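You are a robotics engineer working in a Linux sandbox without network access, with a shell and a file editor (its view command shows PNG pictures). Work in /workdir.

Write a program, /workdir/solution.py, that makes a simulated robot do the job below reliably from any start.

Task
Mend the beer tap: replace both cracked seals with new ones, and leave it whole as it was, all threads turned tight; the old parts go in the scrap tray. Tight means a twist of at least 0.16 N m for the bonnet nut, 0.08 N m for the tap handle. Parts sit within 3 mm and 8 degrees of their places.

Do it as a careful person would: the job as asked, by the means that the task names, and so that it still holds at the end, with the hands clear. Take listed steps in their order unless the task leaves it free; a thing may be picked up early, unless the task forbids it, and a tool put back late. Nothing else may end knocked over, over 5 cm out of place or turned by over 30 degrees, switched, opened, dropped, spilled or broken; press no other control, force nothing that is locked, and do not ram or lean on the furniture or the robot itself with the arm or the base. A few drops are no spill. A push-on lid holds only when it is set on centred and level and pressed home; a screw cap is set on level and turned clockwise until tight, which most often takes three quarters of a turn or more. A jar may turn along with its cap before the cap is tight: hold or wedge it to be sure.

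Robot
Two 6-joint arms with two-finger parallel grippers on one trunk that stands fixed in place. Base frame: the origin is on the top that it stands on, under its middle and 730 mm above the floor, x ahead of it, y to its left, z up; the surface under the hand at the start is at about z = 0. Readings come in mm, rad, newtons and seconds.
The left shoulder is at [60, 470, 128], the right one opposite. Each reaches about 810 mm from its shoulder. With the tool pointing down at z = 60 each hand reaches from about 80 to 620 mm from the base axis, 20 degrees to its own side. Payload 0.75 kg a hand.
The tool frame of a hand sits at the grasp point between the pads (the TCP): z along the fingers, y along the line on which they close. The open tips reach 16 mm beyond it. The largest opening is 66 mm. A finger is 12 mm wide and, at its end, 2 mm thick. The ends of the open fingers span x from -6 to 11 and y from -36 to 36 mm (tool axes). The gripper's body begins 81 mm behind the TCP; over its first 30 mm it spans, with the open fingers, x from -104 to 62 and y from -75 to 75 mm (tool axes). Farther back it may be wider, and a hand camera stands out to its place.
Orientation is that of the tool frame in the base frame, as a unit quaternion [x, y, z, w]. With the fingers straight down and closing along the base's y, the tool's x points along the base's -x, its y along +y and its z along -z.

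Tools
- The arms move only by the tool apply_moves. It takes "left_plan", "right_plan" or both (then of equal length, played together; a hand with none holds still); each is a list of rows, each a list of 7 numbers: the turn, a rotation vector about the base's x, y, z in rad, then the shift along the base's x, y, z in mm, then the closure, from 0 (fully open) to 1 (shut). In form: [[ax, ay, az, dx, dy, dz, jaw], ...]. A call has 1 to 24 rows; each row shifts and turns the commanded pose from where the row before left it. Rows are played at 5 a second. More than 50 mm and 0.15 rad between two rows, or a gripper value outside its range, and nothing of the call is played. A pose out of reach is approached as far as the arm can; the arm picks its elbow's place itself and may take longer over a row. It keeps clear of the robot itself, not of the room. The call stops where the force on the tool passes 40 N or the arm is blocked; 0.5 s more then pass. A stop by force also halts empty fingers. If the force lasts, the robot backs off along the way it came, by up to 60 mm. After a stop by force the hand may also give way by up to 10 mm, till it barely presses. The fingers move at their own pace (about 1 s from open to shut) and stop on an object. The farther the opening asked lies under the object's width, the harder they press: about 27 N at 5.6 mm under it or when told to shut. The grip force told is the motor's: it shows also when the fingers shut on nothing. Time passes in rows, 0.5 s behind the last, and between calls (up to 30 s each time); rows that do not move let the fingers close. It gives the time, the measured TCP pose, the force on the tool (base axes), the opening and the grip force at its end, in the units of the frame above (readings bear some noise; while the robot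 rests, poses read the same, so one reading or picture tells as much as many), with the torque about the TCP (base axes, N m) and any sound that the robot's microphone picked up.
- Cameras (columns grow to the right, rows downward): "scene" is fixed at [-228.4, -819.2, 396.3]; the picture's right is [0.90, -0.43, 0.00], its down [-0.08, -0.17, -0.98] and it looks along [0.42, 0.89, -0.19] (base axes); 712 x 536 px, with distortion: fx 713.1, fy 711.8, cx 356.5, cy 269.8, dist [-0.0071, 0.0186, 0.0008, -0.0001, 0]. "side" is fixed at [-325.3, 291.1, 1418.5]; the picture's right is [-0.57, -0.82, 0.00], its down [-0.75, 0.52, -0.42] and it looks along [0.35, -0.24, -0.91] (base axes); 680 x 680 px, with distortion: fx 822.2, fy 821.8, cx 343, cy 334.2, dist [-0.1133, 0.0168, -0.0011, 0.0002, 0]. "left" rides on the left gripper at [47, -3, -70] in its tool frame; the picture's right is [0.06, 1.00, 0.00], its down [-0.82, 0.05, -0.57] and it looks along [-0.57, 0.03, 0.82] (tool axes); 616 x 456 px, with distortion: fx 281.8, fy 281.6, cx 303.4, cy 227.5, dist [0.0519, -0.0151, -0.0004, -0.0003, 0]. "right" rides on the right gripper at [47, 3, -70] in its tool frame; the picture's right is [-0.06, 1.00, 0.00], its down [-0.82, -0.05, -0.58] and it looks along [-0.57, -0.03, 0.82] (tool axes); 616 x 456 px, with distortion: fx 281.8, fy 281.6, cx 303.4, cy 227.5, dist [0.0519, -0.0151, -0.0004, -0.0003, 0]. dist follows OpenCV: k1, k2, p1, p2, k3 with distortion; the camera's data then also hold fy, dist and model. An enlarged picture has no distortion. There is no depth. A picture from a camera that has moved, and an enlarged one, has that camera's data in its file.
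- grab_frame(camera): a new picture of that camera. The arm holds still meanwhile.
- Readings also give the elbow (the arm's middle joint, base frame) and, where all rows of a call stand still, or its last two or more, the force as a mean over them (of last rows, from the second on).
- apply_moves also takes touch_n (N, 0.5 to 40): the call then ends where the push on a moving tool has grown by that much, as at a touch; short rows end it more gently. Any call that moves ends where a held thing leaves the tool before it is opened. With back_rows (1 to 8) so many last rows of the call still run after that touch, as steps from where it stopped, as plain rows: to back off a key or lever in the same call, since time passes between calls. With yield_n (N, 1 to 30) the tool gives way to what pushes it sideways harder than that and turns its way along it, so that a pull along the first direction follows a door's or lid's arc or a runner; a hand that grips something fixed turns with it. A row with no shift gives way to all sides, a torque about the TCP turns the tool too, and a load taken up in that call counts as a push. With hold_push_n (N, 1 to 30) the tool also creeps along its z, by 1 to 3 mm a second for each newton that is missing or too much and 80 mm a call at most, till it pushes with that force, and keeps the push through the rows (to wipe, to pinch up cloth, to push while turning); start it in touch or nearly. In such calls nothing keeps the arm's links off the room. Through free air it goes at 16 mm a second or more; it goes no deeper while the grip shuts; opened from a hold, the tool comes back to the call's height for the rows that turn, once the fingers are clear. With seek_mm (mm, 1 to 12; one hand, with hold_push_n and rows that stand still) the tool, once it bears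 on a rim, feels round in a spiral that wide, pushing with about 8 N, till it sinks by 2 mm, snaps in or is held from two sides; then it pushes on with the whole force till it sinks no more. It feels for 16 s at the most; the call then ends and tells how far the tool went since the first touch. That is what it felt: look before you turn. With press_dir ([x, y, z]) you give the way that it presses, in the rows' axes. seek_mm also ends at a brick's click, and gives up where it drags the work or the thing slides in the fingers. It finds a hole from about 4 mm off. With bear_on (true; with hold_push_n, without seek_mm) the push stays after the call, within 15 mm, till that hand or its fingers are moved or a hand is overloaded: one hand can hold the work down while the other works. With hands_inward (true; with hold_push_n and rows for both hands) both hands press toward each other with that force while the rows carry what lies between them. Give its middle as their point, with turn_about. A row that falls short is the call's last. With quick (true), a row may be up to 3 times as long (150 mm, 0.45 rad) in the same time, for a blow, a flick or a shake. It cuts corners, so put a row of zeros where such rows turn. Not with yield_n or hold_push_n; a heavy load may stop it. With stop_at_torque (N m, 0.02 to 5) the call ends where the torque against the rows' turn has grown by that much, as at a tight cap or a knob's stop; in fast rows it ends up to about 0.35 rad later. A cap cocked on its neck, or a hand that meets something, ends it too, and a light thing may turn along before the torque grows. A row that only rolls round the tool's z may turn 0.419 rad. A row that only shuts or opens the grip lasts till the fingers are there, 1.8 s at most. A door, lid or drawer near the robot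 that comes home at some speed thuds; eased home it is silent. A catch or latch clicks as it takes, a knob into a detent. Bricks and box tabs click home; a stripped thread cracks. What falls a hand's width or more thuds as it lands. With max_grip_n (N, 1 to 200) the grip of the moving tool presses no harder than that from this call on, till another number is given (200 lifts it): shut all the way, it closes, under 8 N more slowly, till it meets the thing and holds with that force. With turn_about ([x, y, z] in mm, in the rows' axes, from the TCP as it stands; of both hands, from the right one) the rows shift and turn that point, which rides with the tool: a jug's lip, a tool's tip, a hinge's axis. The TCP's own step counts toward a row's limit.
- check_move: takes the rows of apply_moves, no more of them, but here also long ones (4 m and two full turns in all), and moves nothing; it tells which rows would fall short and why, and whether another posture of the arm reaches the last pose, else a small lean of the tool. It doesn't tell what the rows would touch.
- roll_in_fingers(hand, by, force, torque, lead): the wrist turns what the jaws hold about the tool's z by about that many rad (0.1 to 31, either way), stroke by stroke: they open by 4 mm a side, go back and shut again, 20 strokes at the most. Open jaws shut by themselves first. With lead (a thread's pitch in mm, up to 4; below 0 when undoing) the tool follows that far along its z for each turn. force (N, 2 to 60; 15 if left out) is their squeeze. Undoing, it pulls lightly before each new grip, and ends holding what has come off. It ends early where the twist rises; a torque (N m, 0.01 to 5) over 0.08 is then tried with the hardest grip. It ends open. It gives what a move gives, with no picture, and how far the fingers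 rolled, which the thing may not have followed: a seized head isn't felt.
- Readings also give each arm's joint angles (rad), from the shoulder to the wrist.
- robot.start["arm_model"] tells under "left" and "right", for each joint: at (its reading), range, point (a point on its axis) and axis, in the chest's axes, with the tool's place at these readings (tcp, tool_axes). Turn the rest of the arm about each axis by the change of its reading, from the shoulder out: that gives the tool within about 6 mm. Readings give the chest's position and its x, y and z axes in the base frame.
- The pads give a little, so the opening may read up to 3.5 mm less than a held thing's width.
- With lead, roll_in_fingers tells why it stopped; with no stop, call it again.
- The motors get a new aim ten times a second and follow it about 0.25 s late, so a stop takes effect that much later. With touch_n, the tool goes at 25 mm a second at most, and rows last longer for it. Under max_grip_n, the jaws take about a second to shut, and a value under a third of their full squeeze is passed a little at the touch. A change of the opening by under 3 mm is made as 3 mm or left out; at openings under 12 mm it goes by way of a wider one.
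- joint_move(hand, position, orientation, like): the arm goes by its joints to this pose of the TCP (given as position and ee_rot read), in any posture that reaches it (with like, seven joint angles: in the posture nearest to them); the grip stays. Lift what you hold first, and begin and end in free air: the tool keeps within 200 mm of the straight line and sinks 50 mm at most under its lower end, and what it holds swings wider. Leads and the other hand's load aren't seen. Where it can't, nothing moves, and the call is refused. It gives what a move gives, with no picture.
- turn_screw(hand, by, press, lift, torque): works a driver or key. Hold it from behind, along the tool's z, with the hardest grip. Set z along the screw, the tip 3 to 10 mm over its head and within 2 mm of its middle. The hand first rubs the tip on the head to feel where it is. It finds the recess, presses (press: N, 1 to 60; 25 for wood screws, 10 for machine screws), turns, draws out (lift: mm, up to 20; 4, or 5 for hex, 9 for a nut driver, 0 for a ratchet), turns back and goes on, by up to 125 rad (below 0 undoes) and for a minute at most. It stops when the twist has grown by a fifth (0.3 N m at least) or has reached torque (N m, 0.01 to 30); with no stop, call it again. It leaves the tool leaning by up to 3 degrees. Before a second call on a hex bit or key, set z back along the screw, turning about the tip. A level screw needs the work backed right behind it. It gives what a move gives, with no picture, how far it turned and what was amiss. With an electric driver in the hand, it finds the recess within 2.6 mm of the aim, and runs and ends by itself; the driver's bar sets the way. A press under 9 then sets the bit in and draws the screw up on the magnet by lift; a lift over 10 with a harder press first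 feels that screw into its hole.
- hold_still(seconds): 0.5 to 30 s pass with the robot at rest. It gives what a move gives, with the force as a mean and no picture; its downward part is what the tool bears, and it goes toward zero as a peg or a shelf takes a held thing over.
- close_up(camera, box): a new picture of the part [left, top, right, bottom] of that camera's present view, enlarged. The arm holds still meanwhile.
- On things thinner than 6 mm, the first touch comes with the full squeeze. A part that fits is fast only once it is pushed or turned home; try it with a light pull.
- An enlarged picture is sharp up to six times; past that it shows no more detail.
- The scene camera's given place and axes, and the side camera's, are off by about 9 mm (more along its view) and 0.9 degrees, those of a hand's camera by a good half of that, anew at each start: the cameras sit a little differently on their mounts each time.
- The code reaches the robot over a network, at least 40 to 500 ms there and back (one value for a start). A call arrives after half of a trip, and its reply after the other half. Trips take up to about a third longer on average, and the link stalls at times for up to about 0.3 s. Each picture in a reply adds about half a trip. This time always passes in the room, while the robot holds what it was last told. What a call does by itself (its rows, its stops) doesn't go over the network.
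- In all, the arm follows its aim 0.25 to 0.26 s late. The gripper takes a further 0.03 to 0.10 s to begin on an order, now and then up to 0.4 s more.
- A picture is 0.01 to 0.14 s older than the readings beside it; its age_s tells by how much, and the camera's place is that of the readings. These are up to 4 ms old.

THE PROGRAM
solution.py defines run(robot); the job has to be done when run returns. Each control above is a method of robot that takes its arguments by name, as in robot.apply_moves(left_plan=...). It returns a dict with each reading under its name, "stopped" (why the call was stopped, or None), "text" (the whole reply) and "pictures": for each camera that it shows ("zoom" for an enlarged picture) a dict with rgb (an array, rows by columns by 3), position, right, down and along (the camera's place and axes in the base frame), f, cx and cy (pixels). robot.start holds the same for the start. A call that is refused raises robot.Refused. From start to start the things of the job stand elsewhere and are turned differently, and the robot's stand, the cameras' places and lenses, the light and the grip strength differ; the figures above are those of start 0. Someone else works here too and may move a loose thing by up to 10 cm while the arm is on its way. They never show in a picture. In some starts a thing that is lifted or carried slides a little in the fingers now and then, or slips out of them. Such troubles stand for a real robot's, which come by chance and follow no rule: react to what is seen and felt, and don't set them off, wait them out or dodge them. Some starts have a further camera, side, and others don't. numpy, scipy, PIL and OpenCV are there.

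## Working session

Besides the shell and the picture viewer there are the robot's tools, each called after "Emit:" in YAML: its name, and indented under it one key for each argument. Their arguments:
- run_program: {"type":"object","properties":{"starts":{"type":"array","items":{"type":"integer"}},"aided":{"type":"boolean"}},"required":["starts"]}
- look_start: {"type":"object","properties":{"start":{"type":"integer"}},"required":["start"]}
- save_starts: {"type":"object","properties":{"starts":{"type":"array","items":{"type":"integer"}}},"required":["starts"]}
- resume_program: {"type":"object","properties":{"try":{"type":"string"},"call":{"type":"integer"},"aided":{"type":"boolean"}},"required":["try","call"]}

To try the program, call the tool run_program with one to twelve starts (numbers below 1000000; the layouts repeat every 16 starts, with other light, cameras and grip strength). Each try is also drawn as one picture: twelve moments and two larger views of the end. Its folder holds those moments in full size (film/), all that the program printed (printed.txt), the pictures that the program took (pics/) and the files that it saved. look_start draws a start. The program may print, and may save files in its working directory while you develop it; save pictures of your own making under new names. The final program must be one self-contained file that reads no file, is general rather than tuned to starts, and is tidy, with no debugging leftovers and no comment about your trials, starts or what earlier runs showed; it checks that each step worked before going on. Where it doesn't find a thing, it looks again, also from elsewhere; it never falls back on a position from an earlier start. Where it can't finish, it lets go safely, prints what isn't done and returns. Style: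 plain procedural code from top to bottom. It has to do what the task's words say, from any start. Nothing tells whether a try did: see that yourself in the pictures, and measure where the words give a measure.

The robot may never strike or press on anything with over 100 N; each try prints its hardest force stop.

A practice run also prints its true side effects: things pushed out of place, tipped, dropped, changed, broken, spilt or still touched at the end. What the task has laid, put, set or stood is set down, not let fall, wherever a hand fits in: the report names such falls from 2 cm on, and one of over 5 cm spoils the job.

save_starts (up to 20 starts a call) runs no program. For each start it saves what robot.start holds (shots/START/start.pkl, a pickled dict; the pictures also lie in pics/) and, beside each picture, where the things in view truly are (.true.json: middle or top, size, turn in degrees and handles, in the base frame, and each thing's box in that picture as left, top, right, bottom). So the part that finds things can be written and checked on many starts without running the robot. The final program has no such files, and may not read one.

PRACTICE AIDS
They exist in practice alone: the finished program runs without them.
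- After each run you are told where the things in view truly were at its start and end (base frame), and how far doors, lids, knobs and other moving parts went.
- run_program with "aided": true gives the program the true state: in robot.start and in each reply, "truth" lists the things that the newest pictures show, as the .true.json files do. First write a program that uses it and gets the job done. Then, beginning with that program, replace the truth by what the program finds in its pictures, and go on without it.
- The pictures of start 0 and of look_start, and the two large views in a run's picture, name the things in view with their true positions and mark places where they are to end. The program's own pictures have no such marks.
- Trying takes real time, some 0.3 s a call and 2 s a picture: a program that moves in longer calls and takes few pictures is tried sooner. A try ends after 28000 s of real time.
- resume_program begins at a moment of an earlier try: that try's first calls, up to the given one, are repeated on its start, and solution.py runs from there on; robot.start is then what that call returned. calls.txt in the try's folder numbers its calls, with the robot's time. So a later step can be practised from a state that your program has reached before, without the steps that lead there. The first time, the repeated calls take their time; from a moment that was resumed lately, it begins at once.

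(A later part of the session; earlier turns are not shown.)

View /workdir/tmp/side0.png

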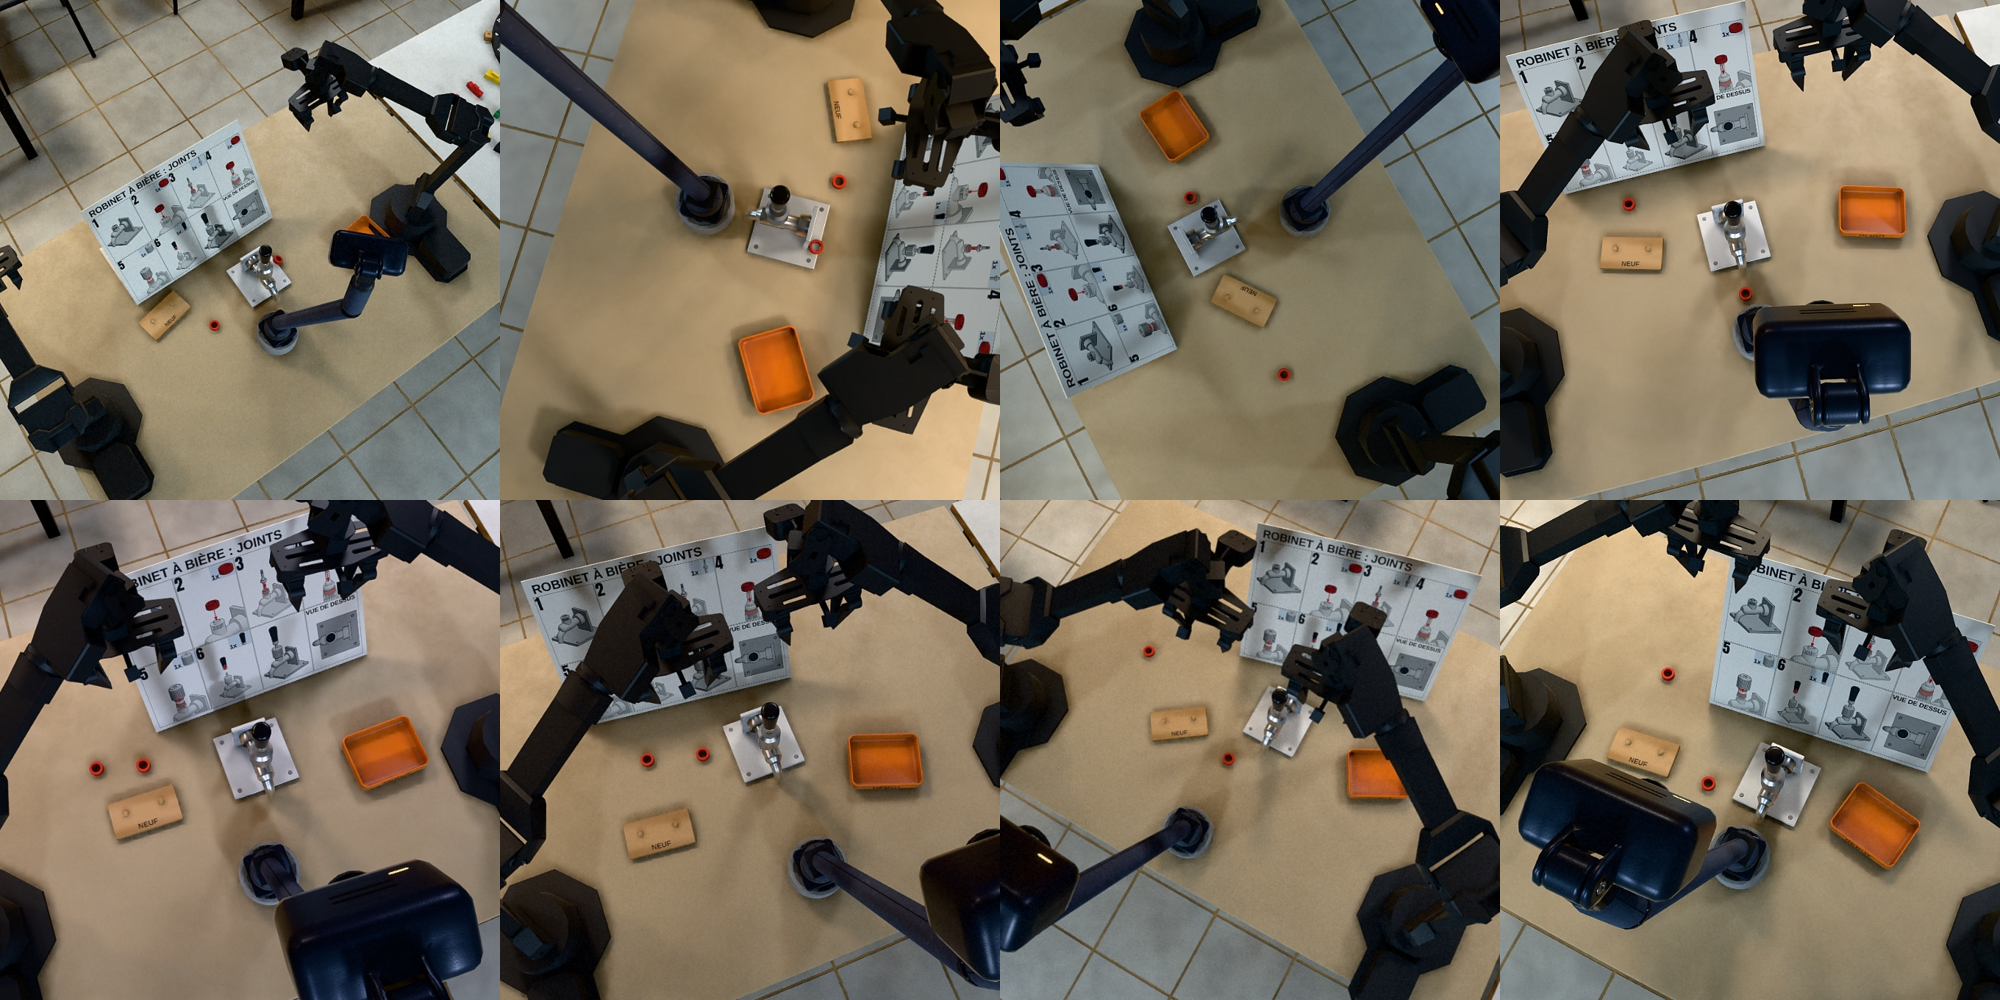

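View /workdir/tmp/side1.png

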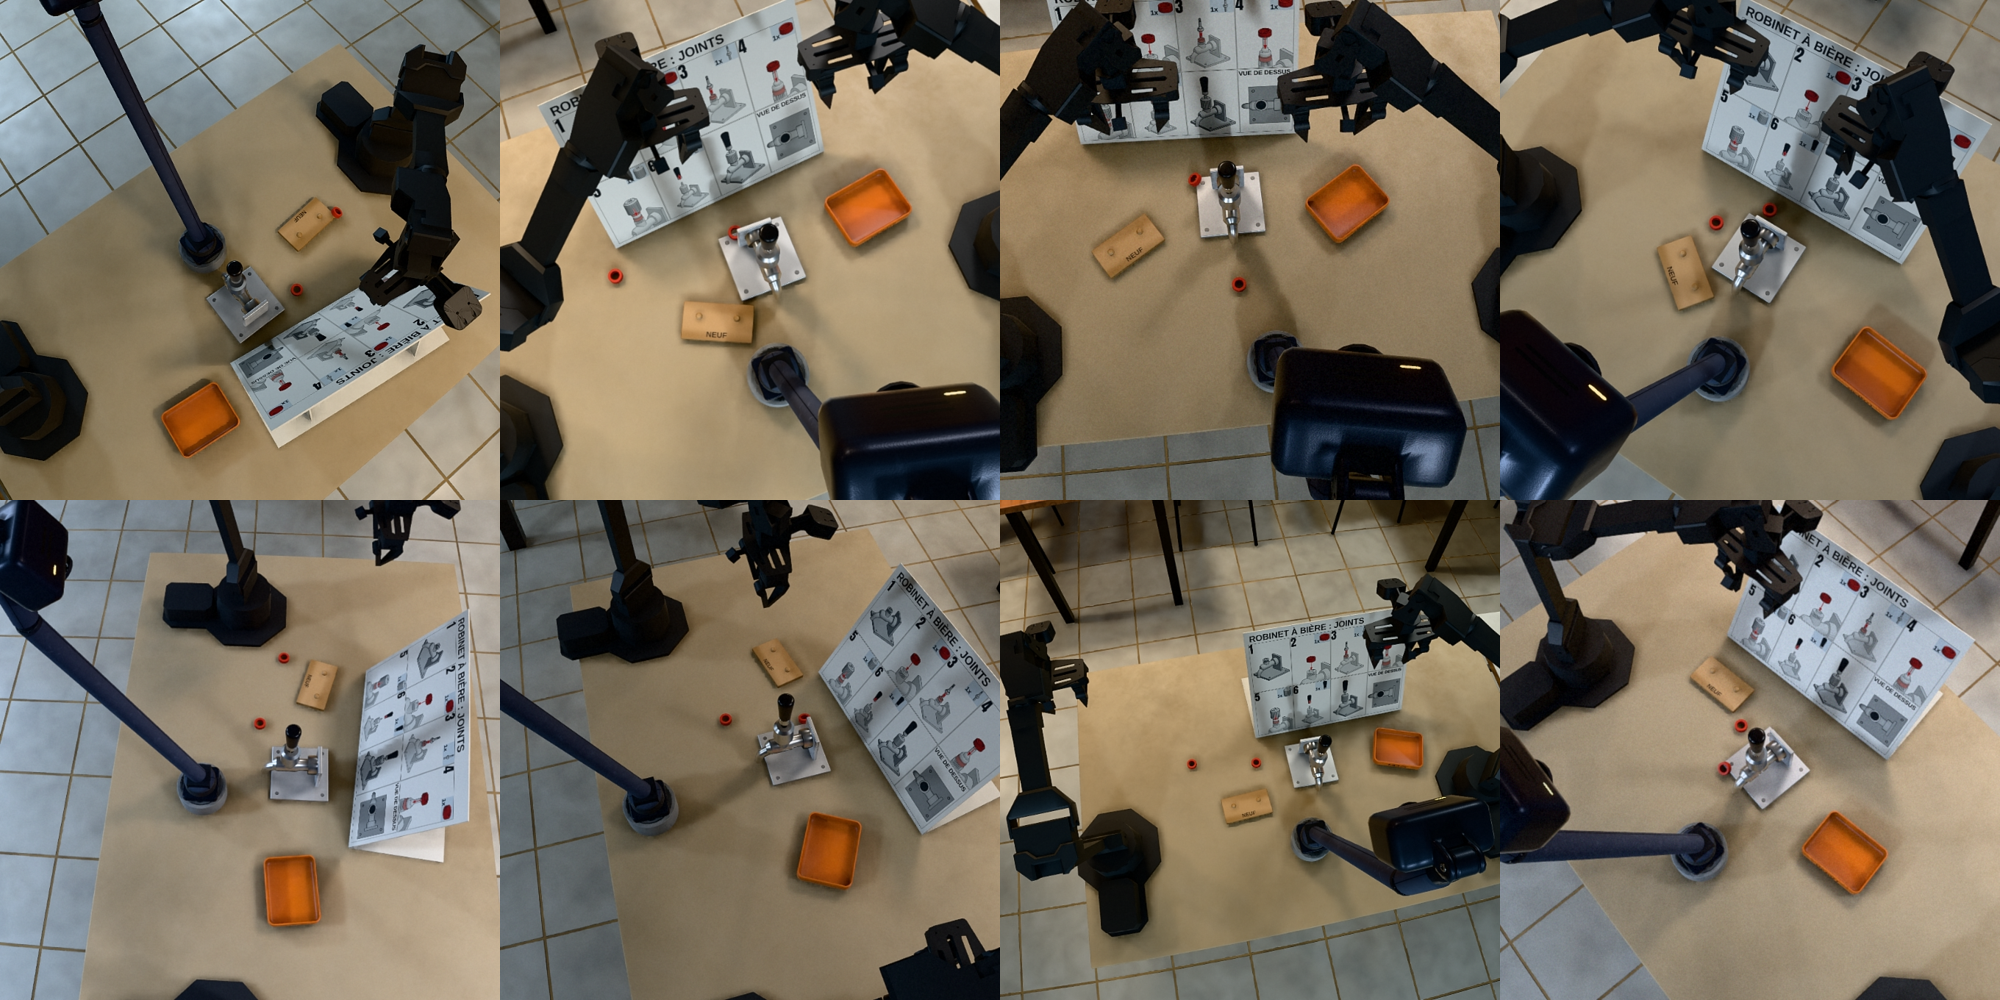

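```bash
cd /workdir; cat > solution.py <<'E'
import numpy as np
def proj(c,p):
    d=np.array(p,float)-c['position']; z=d@c['along']
    return c['cx']+c['f']*(d@c['right'])/z, c['cy']+c['f']*(d@c['down'])/z
def run(robot):
    print([a for a in dir(robot) if not a.startswith('_')])
    S=robot.start
    print(S['truth'])
    T={t['name']:t for t in S['truth']}
    c=S['pictures']['side']
    r=robot.close_up(camera='side',box=[240,120,420,260])
    print(r['text']); print({k:(v.shape if k=='rgb' else v) for k,v in r['pictures']['zoom'].items()})
    for b in ([330,160,450,250],[420,150,540,240],[330,240,450,330],[420,230,540,320]):
        robot.close_up(camera='side',box=b)
    for cam in ('scene','side'):
        c=S['pictures'][cam]
        p=T['bonnet nut']['centre']
        u,v=proj(c,p)
        robot.close_up(camera=cam,box=[int(u-90),int(v-90),int(u+90),int(v+90)])
        robot.close_up(camera=cam,box=[int(u-45),int(v-45),int(u+45),int(v+45)])
E
```

```text
(no output)
```

Emit:
run_program:
  starts: [14]
  aided: true

```text
start 14: the program ran to its end; ended at 2 s after 9 calls; force stops 0; side effects: none; picture: runs/003_start14/film.png
truly, at the start (base frame, mm): new seal middle [255.0, 259.0, 5.0], turned -88.0 degrees; tap lever middle [175.0, -50.0, 109.0], turned -90.0 degrees; new seal middle [227.0, 92.0, 5.0], turned -49.0 degrees; bonnet nut middle [175.0, -50.0, 103.0], turned -90.0 degrees; tap handle middle [175.0, -50.0, 175.0], turned -90.0 degrees; tap scrap top [193.0, -288.0, 4.0], turned -109.0 degrees; leaflet middle [399.0, -127.0, 133.0], turned -88.0 degrees; scrap tray middle [193.0, -288.0, 13.0], turned -109.0 degrees
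truly, at the end (base frame, mm): new seal middle [255.0, 259.0, 5.0], turned -88.0 degrees; tap lever middle [175.0, -50.0, 109.0], turned -90.0 degrees; new seal middle [227.0, 92.0, 5.0], turned -49.0 degrees; bonnet nut middle [175.0, -50.0, 103.0], turned -90.0 degrees; tap handle middle [175.0, -50.0, 175.0], turned -90.0 degrees; tap scrap top [193.0, -288.0, 4.0], turned -109.0 degrees; leaflet middle [399.0, -127.0, 133.0], turned -88.0 degrees; scrap tray middle [193.0, -288.0, 13.0], turned -109.0 degrees
['Refused', 'start']
[{'name': 'new seal', 'centre': [255.0, 259.0, 5.0], 'size': [25.0, 25.0, 10.0], 'yaw': -88.0, 'tilt': 0, 'foot_top_z': [0.0, 10.0]}, {'name': 'tap lever', 'centre': [175.0, -50.0, 109.0], 'size': [23.0, 23.0, 77.0], 'yaw': -90.0, 'tilt': 0, 'foot_top_z': [71.0, 148.0]}, {'name': 'new seal', 'centre': [227.0, 92.0, 5.0], 'size': [25.0, 25.0, 10.0], 'yaw': -49.0, 'tilt': 0, 'foot_top_z': [0.0, 10.0]}, {'name': 'bonnet nut', 'centre': [175.0, -50.0, 103.0], 'size': [38.0, 38.0, 40.0], 'yaw': -90.0, 'tilt': 0, 'foot_top_z': [83.0, 123.0]}, {'name': 'tap handle', 'centre': [175.0, -50.0, 175.0], 'size': [29.0, 29.0, 70.0], 'yaw': -90.0, 'tilt': 0, 'foot_top_z': [140.0, 210.0]}, {'name': 'tap scrap', 'top': [193.0, -288.0, 4.0], 'size': [124.0, 94.0], 'yaw': -109.0}, {'name': 'leaflet', 'centre': [399.0, -127.0, 133.0], 'size': [420.0, 193.0, 265.0], 'yaw': -88.0, 'tilt': 0, 'foot_top_z': [0.0, 265.0]}, {'name': 'scrap tray', 'centre': [193.0, -288.0, 13.0], 'size': [130.0, 100.0, 25.0], 'yaw': -109.0, 'tilt': 0, 'foot_top_z': [0.0, 25.0]}]
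3.71 times; it has an f, cx and cy of its own
{'position': array([-178.6,  191.1, 1083.4]), 'right': array([-0.1881, -0.9821,  0.    ]), 'down': array([-0.9027,  0.1729, -0.394 ]), 'along': array([ 0.3869, -0.0741, -0.9191]), 'f': 2221.7, 'cx': 389.3, 'cy': 882.9, 'age_s': 0.081, 'rgb': (680, 680, 3)}
```

```bash
cd /workdir; ls -R runs/003_start14; cat runs/003_start14/calls.txt; cat > mont.py <<'E'
import sys
from PIL import Image, ImageDraw
def mont(files,out,cols=3,size=640):
    ims=[Image.open(f).convert('RGB') for f in files]
    h=max(int(im.height*size/im.width) for im in ims)
    rows=(len(ims)+cols-1)//cols
    W=Image.new('RGB',(cols*size,rows*h))
    for i,im in enumerate(ims):
        im=im.resize((size,int(im.height*size/im.width)),Image.LANCZOS)
        ImageDraw.Draw(im).text((4,4),'/'.join(files[i].split('/')[-3::2]),fill=(255,255,0))
        W.paste(im,((i%cols)*size,(i//cols)*h))
    W.save(out)
if __name__=='__main__':
    mont(sys.argv[4:],sys.argv[1],int(sys.argv[2]),int(sys.argv[3]))
E
python3 mont.py tmp/m.png 3 640 $(ls runs/003_start14/pics/*zoom*.png)
```

```text
runs/003_start14:
calls.txt
film
film.png
pics
printed.txt
solution.py

runs/003_start14/film:
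00_0s.png
01_0s.png
02_0s.png
03_0s.png
04_0s.png
05_0s.png
06_2s.png
07_2s.png
08_2s.png
09_2s.png
10_2s.png
11_2s.png

runs/003_start14/pics:
000_left.json
000_left.png
000_right.json
000_right.png
000_scene.json
000_scene.png
000_side.json
000_side.png
001_zoom.json
001_zoom.png
002_zoom.json
002_zoom.png
003_zoom.json
003_zoom.png
004_zoom.json
004_zoom.png
005_zoom.json
005_zoom.png
006_zoom.json
006_zoom.png
007_zoom.json
007_zoom.png
008_zoom.json
008_zoom.png
009_zoom.json
009_zoom.png
1 0.1 s close_up
2 0.3 s close_up
3 0.5 s close_up
4 0.7 s close_up
5 0.9 s close_up
6 1.1 s close_up
7 1.2 s close_up
8 1.4 s close_up
9 1.6 s close_up
```

View /workdir/tmp/m.png

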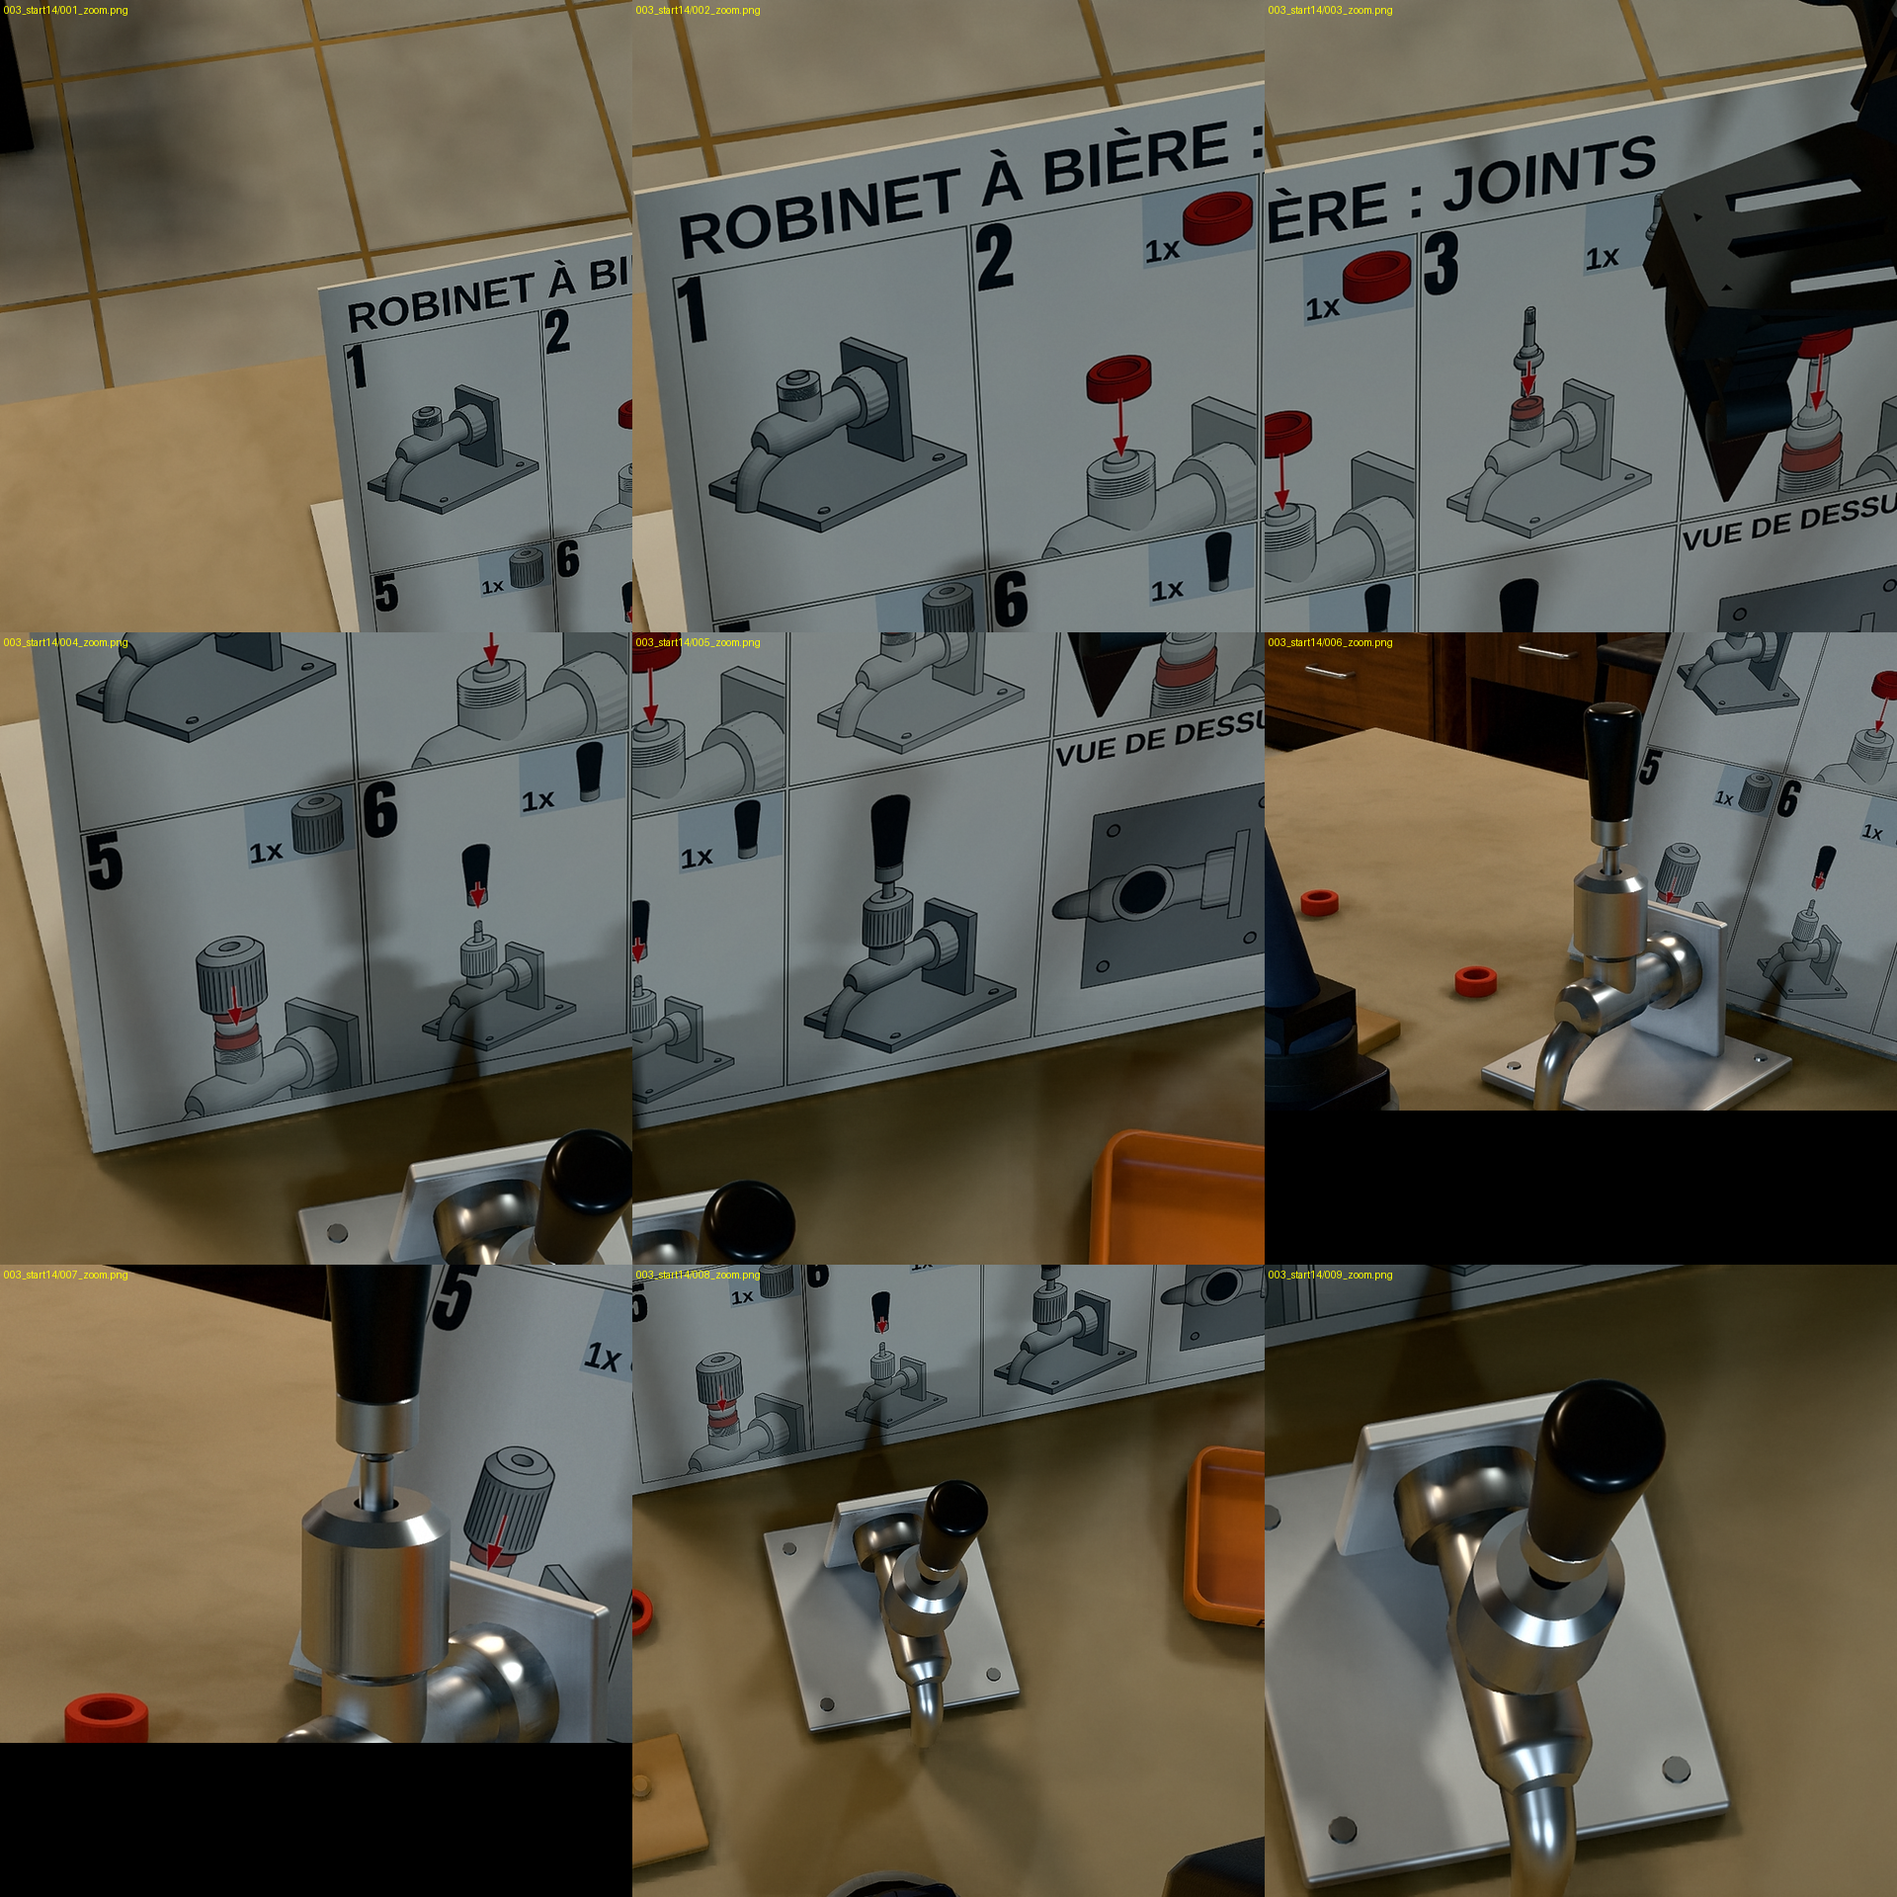

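```bash
cd /workdir; cat > solution.py <<'E'
import numpy as np, os, time, pickle
from scipy.spatial.transform import Rotation as Ro
np.set_printoptions(precision=2,suppress=True,linewidth=150)
def down(yaw):
    return Ro.from_euler('z',yaw).as_matrix()@np.diag([-1.,1,-1])
def run(robot):
    print(os.getcwd(), os.listdir('.'), os.path.exists('/workdir/mont.py'))
    S=robot.start
    st={'r':S}
    def pose(h):
        r=st['r']; return np.array(r[h+'_position']),Ro.from_quat(r[h+'_ee_rot']).as_matrix()
    def step(h,dp,w,jaw=0,**k):
        n=max(1,int(np.ceil(max(np.linalg.norm(dp)/30,np.linalg.norm(w)/0.14))))
        rows=[[*(np.array(w)/n),*(np.array(dp)/n),jaw]]*n
        t=time.time()
        r=robot.apply_moves(**{h+'_plan':[[float(x) for x in q] for q in rows]},**k); st['r']=r
        print('dt %.1f'%(time.time()-t),np.array(dp),r['t'],r[h+'_position'],r[h+'_ee_rot'],r[h+'_wrist_force'],r[h+'_moment'],r['stopped'],list(r.get('pictures',{})))
        return r
    def go(h,p,R,jaw=0):
        q,Q=pose(h)
        return step(h,np.array(p)-q,Ro.from_matrix(R@Q.T).as_rotvec(),jaw)
    h='right'
    r=step(h,[0,0,0],[0,0,0]); print(r['text']); print(r.keys())
    step(h,[0,0,0],[0,0,0])
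    go(h,[175,-50,250],down(np.pi/2))
    step(h,[0,0,0],[0,0,0])
    go(h,[175,-50,250],down(np.pi/2))
    go(h,[175,-50,250],down(np.pi/2))
    r=robot.grab_frame(camera='right'); print(r['text'])
    r=robot.grab_frame(camera='scene')
    for i in range(4): step(h,[1,0,0],[0,0,0])
    for i in range(4): step(h,[-1,0,0],[0,0,0])
    r=robot.check_move(right_plan=[[0,0,0,0,0,100,0]]); print(r)
    r=robot.grab_frame(camera='right')
E
```

```text
(no output)
```

Emit:
run_program:
  starts: [14]
  aided: true

```text
start 14: the program ran to its end; ended at 14 s after 18 calls; force stops 0; side effects: none; picture: runs/004_start14/film.png
truly, at the start (base frame, mm): new seal middle [255.0, 259.0, 5.0], turned -88.0 degrees; tap lever middle [175.0, -50.0, 109.0], turned -90.0 degrees; new seal middle [227.0, 92.0, 5.0], turned -49.0 degrees; bonnet nut middle [175.0, -50.0, 103.0], turned -90.0 degrees; tap handle middle [175.0, -50.0, 175.0], turned -90.0 degrees; tap scrap top [193.0, -288.0, 4.0], turned -109.0 degrees; leaflet middle [399.0, -127.0, 133.0], turned -88.0 degrees; scrap tray middle [193.0, -288.0, 13.0], turned -109.0 degrees
truly, at the end (base frame, mm): new seal middle [255.0, 259.0, 5.0], turned -88.0 degrees; tap lever middle [175.0, -50.0, 109.0], turned -90.0 degrees; new seal middle [227.0, 92.0, 5.0], turned -49.0 degrees; bonnet nut middle [175.0, -50.0, 103.0], turned -90.0 degrees; tap handle middle [175.0, -50.0, 175.0], turned -90.0 degrees; tap scrap top [193.0, -288.0, 4.0], turned -109.0 degrees; leaflet middle [399.0, -127.0, 133.0], turned -88.0 degrees; spares block middle [116.0, 138.0, 8.0], turned -86.0 degrees; scrap tray middle [193.0, -288.0, 13.0], turned -109.0 degrees
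-0.28, 0.19, 0.0] None []
dt 0.4 [1 0 0] 10.0 [175.4, -48.2, 250.1] [0.708, -0.706, -0.001, -0.004] [-0.4, -3.5, -0.8] [-0.18, 0.18, -0.02] None []
dt 0.4 [1 0 0] 10.8 [176.0, -48.3, 250.1] [0.708, -0.706, -0.001, -0.004] [-4.1, -11.4, -5.1] [-0.07, 0.09, 0.0] None []
dt 0.4 [-1  0  0] 11.6 [176.1, -48.2, 250.1] [0.708, -0.706, -0.001, -0.004] [-3.1, -10.2, -4.6] [-0.07, 0.14, 0.0] None []
dt 0.4 [-1  0  0] 12.4 [176.1, -48.1, 250.1] [0.708, -0.706, -0.001, -0.004] [-1.6, -3.7, -0.5] [-0.17, 0.14, 0.0] None []
dt 0.8 [-1  0  0] 13.3 [176.2, -48.1, 250.1] [0.708, -0.706, -0.001, -0.004] [-0.8, -2.2, 0.7] [-0.19, 0.14, 0.04] None []
dt 0.4 [-1  0  0] 14.1 [174.9, -47.6, 249.9] [0.708, -0.706, -0.001, -0.004] [0.6, 1.7, 2.0] [-0.22, 0.17, 0.05] None []
{'stopped': None, 'text': 'right hand would fall short: row 1 (row 1: joint 5 at its end (1 is at the shoulder); short by 10.0 mm and 0.0 rad; no clear posture reaches the last pose from here; it does with the tool turned by [0.367, 0.367, 0.017] rad about the base axes)', 'right hand would fall short': 'row 1 (row 1: joint 5 at its end (1 is at the shoulder); short by 10.0 mm and 0.0 rad; no clear posture reaches the last pose from here; it does with the tool turned by [0.367, 0.367, 0.017] rad about the base axes)', 'truth': [{'name': 'new seal', 'centre': [255.0, 259.0, 5.0], 'size': [25.0, 25.0, 10.0], 'yaw': -88.0, 'tilt': 0, 'foot_top_z': [0.0, 10.0]}, {'name': 'tap lever', 'centre': [175.0, -50.0, 109.0], 'size': [23.0, 23.0, 77.0], 'yaw': -90.0, 'tilt': 0, 'foot_top_z': [71.0, 148.0]}, {'name': 'new seal', 'centre': [227.0, 92.0, 5.0], 'size': [25.0, 25.0, 10.0], 'yaw': -49.0, 'tilt': 0, 'foot_top_z': [0.0, 10.0]}, {'name': 'bonnet nut', 'centre': [175.0, -50.0, 103.0], 'size': [38.0, 38.0, 40.0], 'yaw': -90.0, 'tilt':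 0, 'foot_top_z': [83.0, 123.0]}, {'name': 'tap handle', 'centre': [175.0, -50.0, 175.0], 'size': [29.0, 29.0, 70.0], 'yaw': -90.0, 'tilt': 0, 'foot_top_z': [140.0, 210.0]}, {'name': 'tap scrap', 'top': [193.0, -288.0, 4.0], 'size': [124.0, 94.0], 'yaw': -109.0}, {'name': 'leaflet', 'centre': [399.0, -127.0, 133.0], 'size': [420.0, 193.0, 265.0], 'yaw': -88.0, 'tilt': 0, 'foot_top_z': [0.0, 265.0]}, {'name': 'spares block', 'centre': [116.0, 138.0, 8.0], 'size': [120.0, 65.0, 15.0], 'yaw': -86.0, 'tilt': 0, 'foot_top_z': [0.0, 15.0]}, {'name': 'scrap tray', 'centre': [193.0, -288.0, 13.0], 'size': [130.0, 100.0, 25.0], 'yaw': -109.0, 'tilt': 0, 'foot_top_z': [0.0, 25.0]}], 'pictures': {}}
```

```bash
cd /workdir; head -c 6500 runs/004_start14/printed.txt; ls runs/004_start14/pics/*.png;  python3 mont.py tmp/m.png 2 800 $(ls runs/004_start14/pics/*.png | tail -3)
```

```text
/workdir/runs/004_start14 ['.link', 'solution.py', 'printed.txt', 'pics'] True
dt 0.5 [0 0 0] 0.8 [290.1, -202.7, 315.7] [-0.001, 1.0, -0.006, -0.004] [2.2, 2.9, 2.3] [-0.15, 0.23, 0.08] None []
t: 0.8
left_position: [300.5, 470.7, 325.1]
left_ee_rot: [-0.001, 1.0, -0.001, -0.006]
left_wrist_force: [0.0, 0.2, 0.3]
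left_mean force: [0.15, -0.33, 0.33]
left_moment: [-0.01, 0.08, -0.01]
left_finger_gap: 66.0
left_finger_force: 0.1
left_joint angles: [-0.003, -0.335, 0.0, 1.587, 0.002, 1.901, -0.002]
left_elbow: [18.0, 469.9, 431.1]
right_position: [290.1, -202.7, 315.7]
right_ee_rot: [-0.001, 1.0, -0.006, -0.004]
right_wrist_force: [2.2, 2.9, 2.3]
right_mean force: [2.56, 2.08, 3.46]
right_moment: [-0.15, 0.23, 0.08]
right_finger_gap: 66.0
right_finger_force: 0.0
right_joint angles: [0.86, 0.031, 0.0, 1.236, -0.002, 1.887, 0.857]
right_elbow: [105.1, -418.0, 425.9]
right joints allow a turn about the tool's z of: [2.094, -3.84]
chest position: [-0.1, -0.1, 128.2]
chest axes: [[1.0, 0.0, 0.0], [0.0, 1.0, 0.0], [0.0, 0.0, 1.0]]
dict_keys(['stopped', 'text', 't', 'left_position', 'left_ee_rot', 'left_wrist_force', 'left_mean force', 'left_moment', 'left_finger_gap', 'left_finger_force', 'left_joint angles', 'left_elbow', 'right_position', 'right_ee_rot', 'right_wrist_force', 'right_mean force', 'right_moment', 'right_finger_gap', 'right_finger_force', 'right_joint angles', 'right_elbow', "right joints allow a turn about the tool's z of", 'chest position', 'chest axes', 'truth', 'pictures'])
dt 0.4 [0 0 0] 1.6 [290.1, -202.7, 315.6] [-0.001, 1.0, -0.006, -0.004] [1.8, 2.3, 4.5] [-0.1, 0.24, 0.03] None []
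dt 1.5 [-115.1  152.7  -65.6] 4.7 [175.5, -53.6, 249.0] [-0.706, 0.708, 0.004, -0.011] [-3.3, -11.6, -4.1] [-0.32, -0.03, -0.02] None []
dt 0.4 [0 0 0] 5.5 [175.5, -53.2, 249.2] [-0.706, 0.708, 0.004, -0.01] [-3.9, -11.5, -5.2] [-0.26, -0.02, -0.04] None []
dt 1.0 [-0.5  3.2  0.8] 6.3 [174.4, -50.2, 250.1] [0.708, -0.706, -0.002, 0.003] [-3.2, -11.6, -5.9] [-0.26, 0.23, 0.06] None []
dt 0.4 [ 0.6  0.2 -0.1] 7.1 [175.4, -48.5, 250.1] [0.708, -0.707, 0.0, -0.004] [-0.9, -5.4, -0.7] [-0.3, 0.17, 0.03] None []
taken
dt 0.4 [1 0 0] 8.3 [175.4, -48.4, 250.1] [0.708, -0.707, -0.001, -0.004] [-0.7, -5.8, -1.2] [-0.25, 0.2, 0.02] None []
dt 0.4 [1 0 0] 9.1 [175.4, -48.3, 250.0] [0.708, -0.707, -0.001, -0.004] [-0.4, -1.4, 1.4] [-0.28, 0.19, 0.0] None []
dt 0.4 [1 0 0] 10.0 [175.4, -48.2, 250.1] [0.708, -0.706, -0.001, -0.004] [-0.4, -3.5, -0.8] [-0.18, 0.18, -0.02] None []
dt 0.4 [1 0 0] 10.8 [176.0, -48.3, 250.1] [0.708, -0.706, -0.001, -0.004] [-4.1, -11.4, -5.1] [-0.07, 0.09, 0.0] None []
dt 0.4 [-1  0  0] 11.6 [176.1, -48.2, 250.1] [0.708, -0.706, -0.001, -0.004] [-3.1, -10.2, -4.6] [-0.07, 0.14, 0.0] None []
dt 0.4 [-1  0  0] 12.4 [176.1, -48.1, 250.1] [0.708, -0.706, -0.001, -0.004] [-1.6, -3.7, -0.5] [-0.17, 0.14, 0.0] None []
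dt 0.8 [-1  0  0] 13.3 [176.2, -48.1, 250.1] [0.708, -0.706, -0.001, -0.004] [-0.8, -2.2, 0.7] [-0.19, 0.14, 0.04] None []
dt 0.4 [-1  0  0] 14.1 [174.9, -47.6, 249.9] [0.708, -0.706, -0.001, -0.004] [0.6, 1.7, 2.0] [-0.22, 0.17, 0.05] None []
{'stopped': None, 'text': 'right hand would fall short: row 1 (row 1: joint 5 at its end (1 is at the shoulder); short by 10.0 mm and 0.0 rad; no clear posture reaches the last pose from here; it does with the tool turned by [0.367, 0.367, 0.017] rad about the base axes)', 'right hand would fall short': 'row 1 (row 1: joint 5 at its end (1 is at the shoulder); short by 10.0 mm and 0.0 rad; no clear posture reaches the last pose from here; it does with the tool turned by [0.367, 0.367, 0.017] rad about the base axes)', 'truth': [{'name': 'new seal', 'centre': [255.0, 259.0, 5.0], 'size': [25.0, 25.0, 10.0], 'yaw': -88.0, 'tilt': 0, 'foot_top_z': [0.0, 10.0]}, {'name': 'tap lever', 'centre': [175.0, -50.0, 109.0], 'size': [23.0, 23.0, 77.0], 'yaw': -90.0, 'tilt': 0, 'foot_top_z': [71.0, 148.0]}, {'name': 'new seal', 'centre': [227.0, 92.0, 5.0], 'size': [25.0, 25.0, 10.0], 'yaw': -49.0, 'tilt': 0, 'foot_top_z': [0.0, 10.0]}, {'name': 'bonnet nut', 'centre': [175.0, -50.0, 103.0], 'size': [38.0, 38.0, 40.0], 'yaw': -90.0, 'tilt': 0, 'foot_top_z': [83.0, 123.0]}, {'name': 'tap handle', 'centre': [175.0, -50.0, 175.0], 'size': [29.0, 29.0, 70.0], 'yaw': -90.0, 'tilt': 0, 'foot_top_z': [140.0, 210.0]}, {'name': 'tap scrap', 'top': [193.0, -288.0, 4.0], 'size': [124.0, 94.0], 'yaw': -109.0}, {'name': 'leaflet', 'centre': [399.0, -127.0, 133.0], 'size': [420.0, 193.0, 265.0], 'yaw': -88.0, 'tilt': 0, 'foot_top_z': [0.0, 265.0]}, {'name': 'spares block', 'centre': [116.0, 138.0, 8.0], 'size': [120.0, 65.0, 15.0], 'yaw': -86.0, 'tilt': 0, 'foot_top_z':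 [0.0, 15.0]}, {'name': 'scrap tray', 'centre': [193.0, -288.0, 13.0], 'size': [130.0, 100.0, 25.0], 'yaw': -109.0, 'tilt': 0, 'foot_top_z': [0.0, 25.0]}], 'pictures': {}}
runs/004_start14/pics/000_left.png
runs/004_start14/pics/000_right.png
runs/004_start14/pics/000_scene.png
runs/004_start14/pics/000_side.png
runs/004_start14/pics/008_right.png
runs/004_start14/pics/009_scene.png
runs/004_start14/pics/020_right.png
```

View /workdir/tmp/m.png

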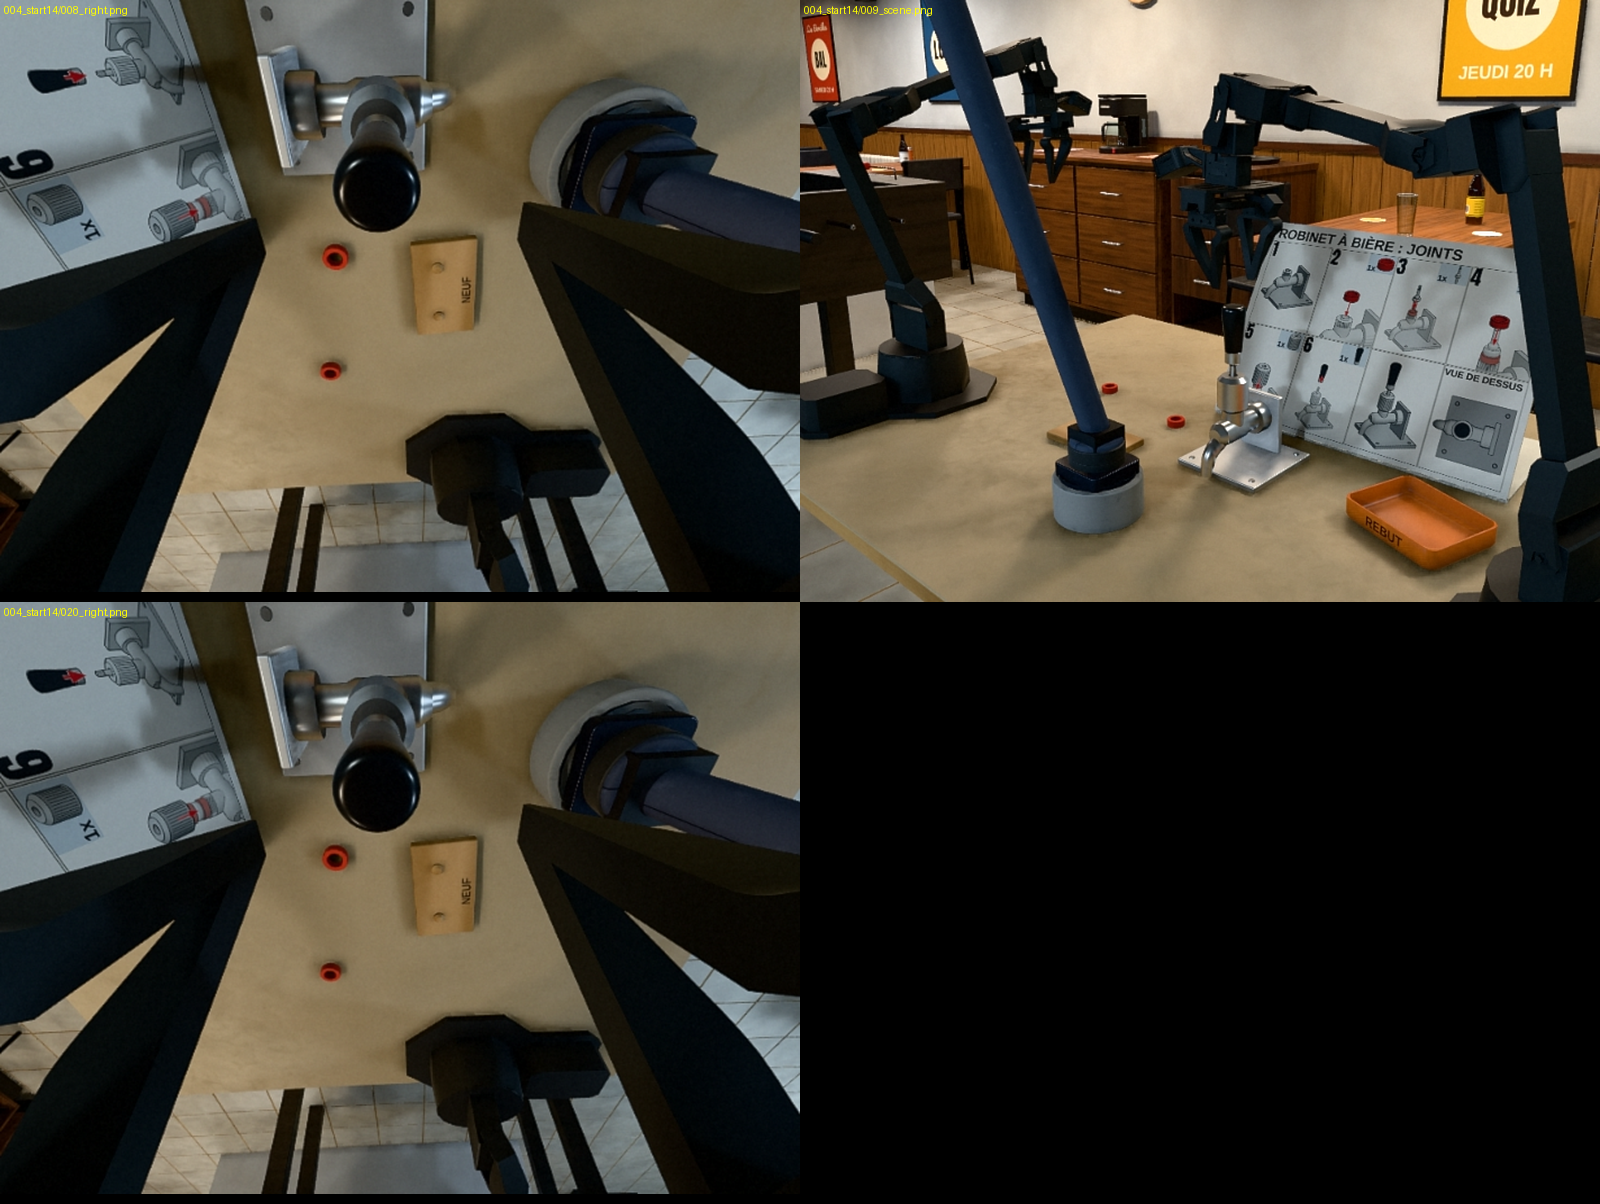

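```bash
cd /workdir; cat > dev.py <<'E'
"""Development helpers (not part of the final program)."""
import numpy as np, pickle, time
from scipy.spatial.transform import Rotation as Ro
np.set_printoptions(precision=2,suppress=True,linewidth=160)
def rot(v): return Ro.from_rotvec(v).as_matrix()
def vec(R): return Ro.from_matrix(R).as_rotvec()
def down(yaw): return rot([0,0,yaw])@np.diag([-1.,1,-1])
class Rec:
    """wraps robot, logs all calls into log.pkl"""
    def __init__(s,robot):
        s.robot=robot; s.start=robot.start; s.Refused=robot.Refused; s.log=[('start',{},robot.start)]
    def __getattr__(s,name):
        f=getattr(s.robot,name)
        def g(**k):
            r=f(**k); s.log.append((name,k,r)); return r
        return g
    def save(s):
        import cv2
        out=[]
        for n,k,r in s.log:
            r=dict(r); r['pictures']={c:{**p,'rgb':cv2.imencode('.png',p['rgb'])[1]} for c,p in r.get('pictures',{}).items()}
            out.append((n,k,r))
        pickle.dump(out,open('log.pkl','wb'))
def load(d):
    import cv2
    L=pickle.load(open(d+'/log.pkl','rb'))
    for n,k,r in L:
        for c,p in r.get('pictures',{}).items(): p['rgb']=cv2.imdecode(p['rgb'],1)
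    return L
class Bot:
    def __init__(s,robot):
        s.robot=robot; s.r=robot.start; s.jaw={'left':0.,'right':0.}; s.v=True
    def pose(s,h): return np.array(s.r[h+'_position']),Ro.from_quat(s.r[h+'_ee_rot']).as_matrix()
    def show(s,h,tag=''):
        r=s.r
        if s.v: print(tag,r['t'],r[h+'_position'],np.degrees(vec(s.pose(h)[1]@down(0).T)),'F',r[h+'_wrist_force'],r[h+'_moment'],'gap',r[h+'_finger_gap'],r[h+'_finger_force'],r['stopped'],r.get('sound',''))
    def rows(s,h,rows,**k):
        s.r=s.robot.apply_moves(**{h+'_plan':[[float(x) for x in q] for q in rows]},**k); return s.r
    def step(s,h,dp,w=(0,0,0),jaw=None,speed=35,rest=0,**k):
        if jaw is not None: s.jaw[h]=jaw
        n=max(1,int(np.ceil(max(np.linalg.norm(dp)/speed,np.linalg.norm(w)/0.14))))
        rows=[[*(np.array(w)/n),*(np.array(dp)/n),s.jaw[h]]]*n+[[0]*6+[s.jaw[h]]]*rest
        for i in range(0,len(rows),24):
            r=s.rows(h,rows[i:i+24],**k)
            if r['stopped']: break
        s.show(h,'step'); return r
    def go(s,h,p,R,jaw=None,**k):
        q,Q=s.pose(h); return s.step(h,np.array(p)-q,vec(R@Q.T),jaw,**k)
    def zoom(s,cam,box): return s.robot.close_up(camera=cam,box=[int(round(b)) for b in box])['pictures']['zoom']
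    def grab(s,cam): return s.robot.grab_frame(camera=cam)['pictures'][cam]
def proj(c,p):
    d=np.array(p,float)-c['position']; z=d@c['along']
    return np.stack([c['cx']+c['f']*(d@c['right'])/z, c['cy']+c['f']*(d@c['down'])/z],-1)
E
cat > solution.py <<'E'
import sys; sys.path.insert(0,'/workdir')
from dev import *
def run(robot):
    robot=Rec(robot)
    try: main(robot)
    finally: robot.save()
def main(robot):
    B=Bot(robot); h='right'
    T=np.array([175,-50,0.])
    B.go(h,T+[0,-150,250],down(np.pi/2))
    for jaw in (0,.5,1):
        B.step(h,[0,0,0],jaw=jaw,rest=3)
        B.zoom(h,[0,0,616,456]); B.zoom(h,[150,110,450,332])
    B.zoom(h,[250,150,350,224])
    B.step(h,[0,0,0],jaw=0,rest=3)
    def view(p,yaw,tilt=0):
        R=down(yaw); R=R@rot([0,tilt,0])
        B.go(h,p,R,rest=2)
        c=B.grab(h)
        uv=proj(c,T+[10,0,60]); 
        u=np.clip(uv[0],140,616-140); v=np.clip(uv[1],104,456-104)
        B.zoom(h,[u-140,v-104,u+140,v+104])
    view(T+[0,-100,240],np.pi/2)
    view(T+[0,-30,245],np.pi/2)
    for yaw in (2.4,2.0,1.2,0.6,0):
        view(T+[0,0,250],yaw)
    view(T+[-40,-60,245],0.8)
    view(T+[-20,-110,160],1.3)
    view(T+[10,-100,90],1.57)
    view(T+[10,-90,80],1.57,0.6)
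    view(T+[10,-90,80],1.57,0.0)
    # joint response
    B.go(h,T+[0,-100,150],down(np.pi/2),rest=3)
    B.v=False
    for ax in range(3):
        for sg in (1,-1,-1,1):
            for i in range(6):
                d=np.zeros(3); d[ax]=sg; B.step(h,d)
E
```

```text
(no output)
```

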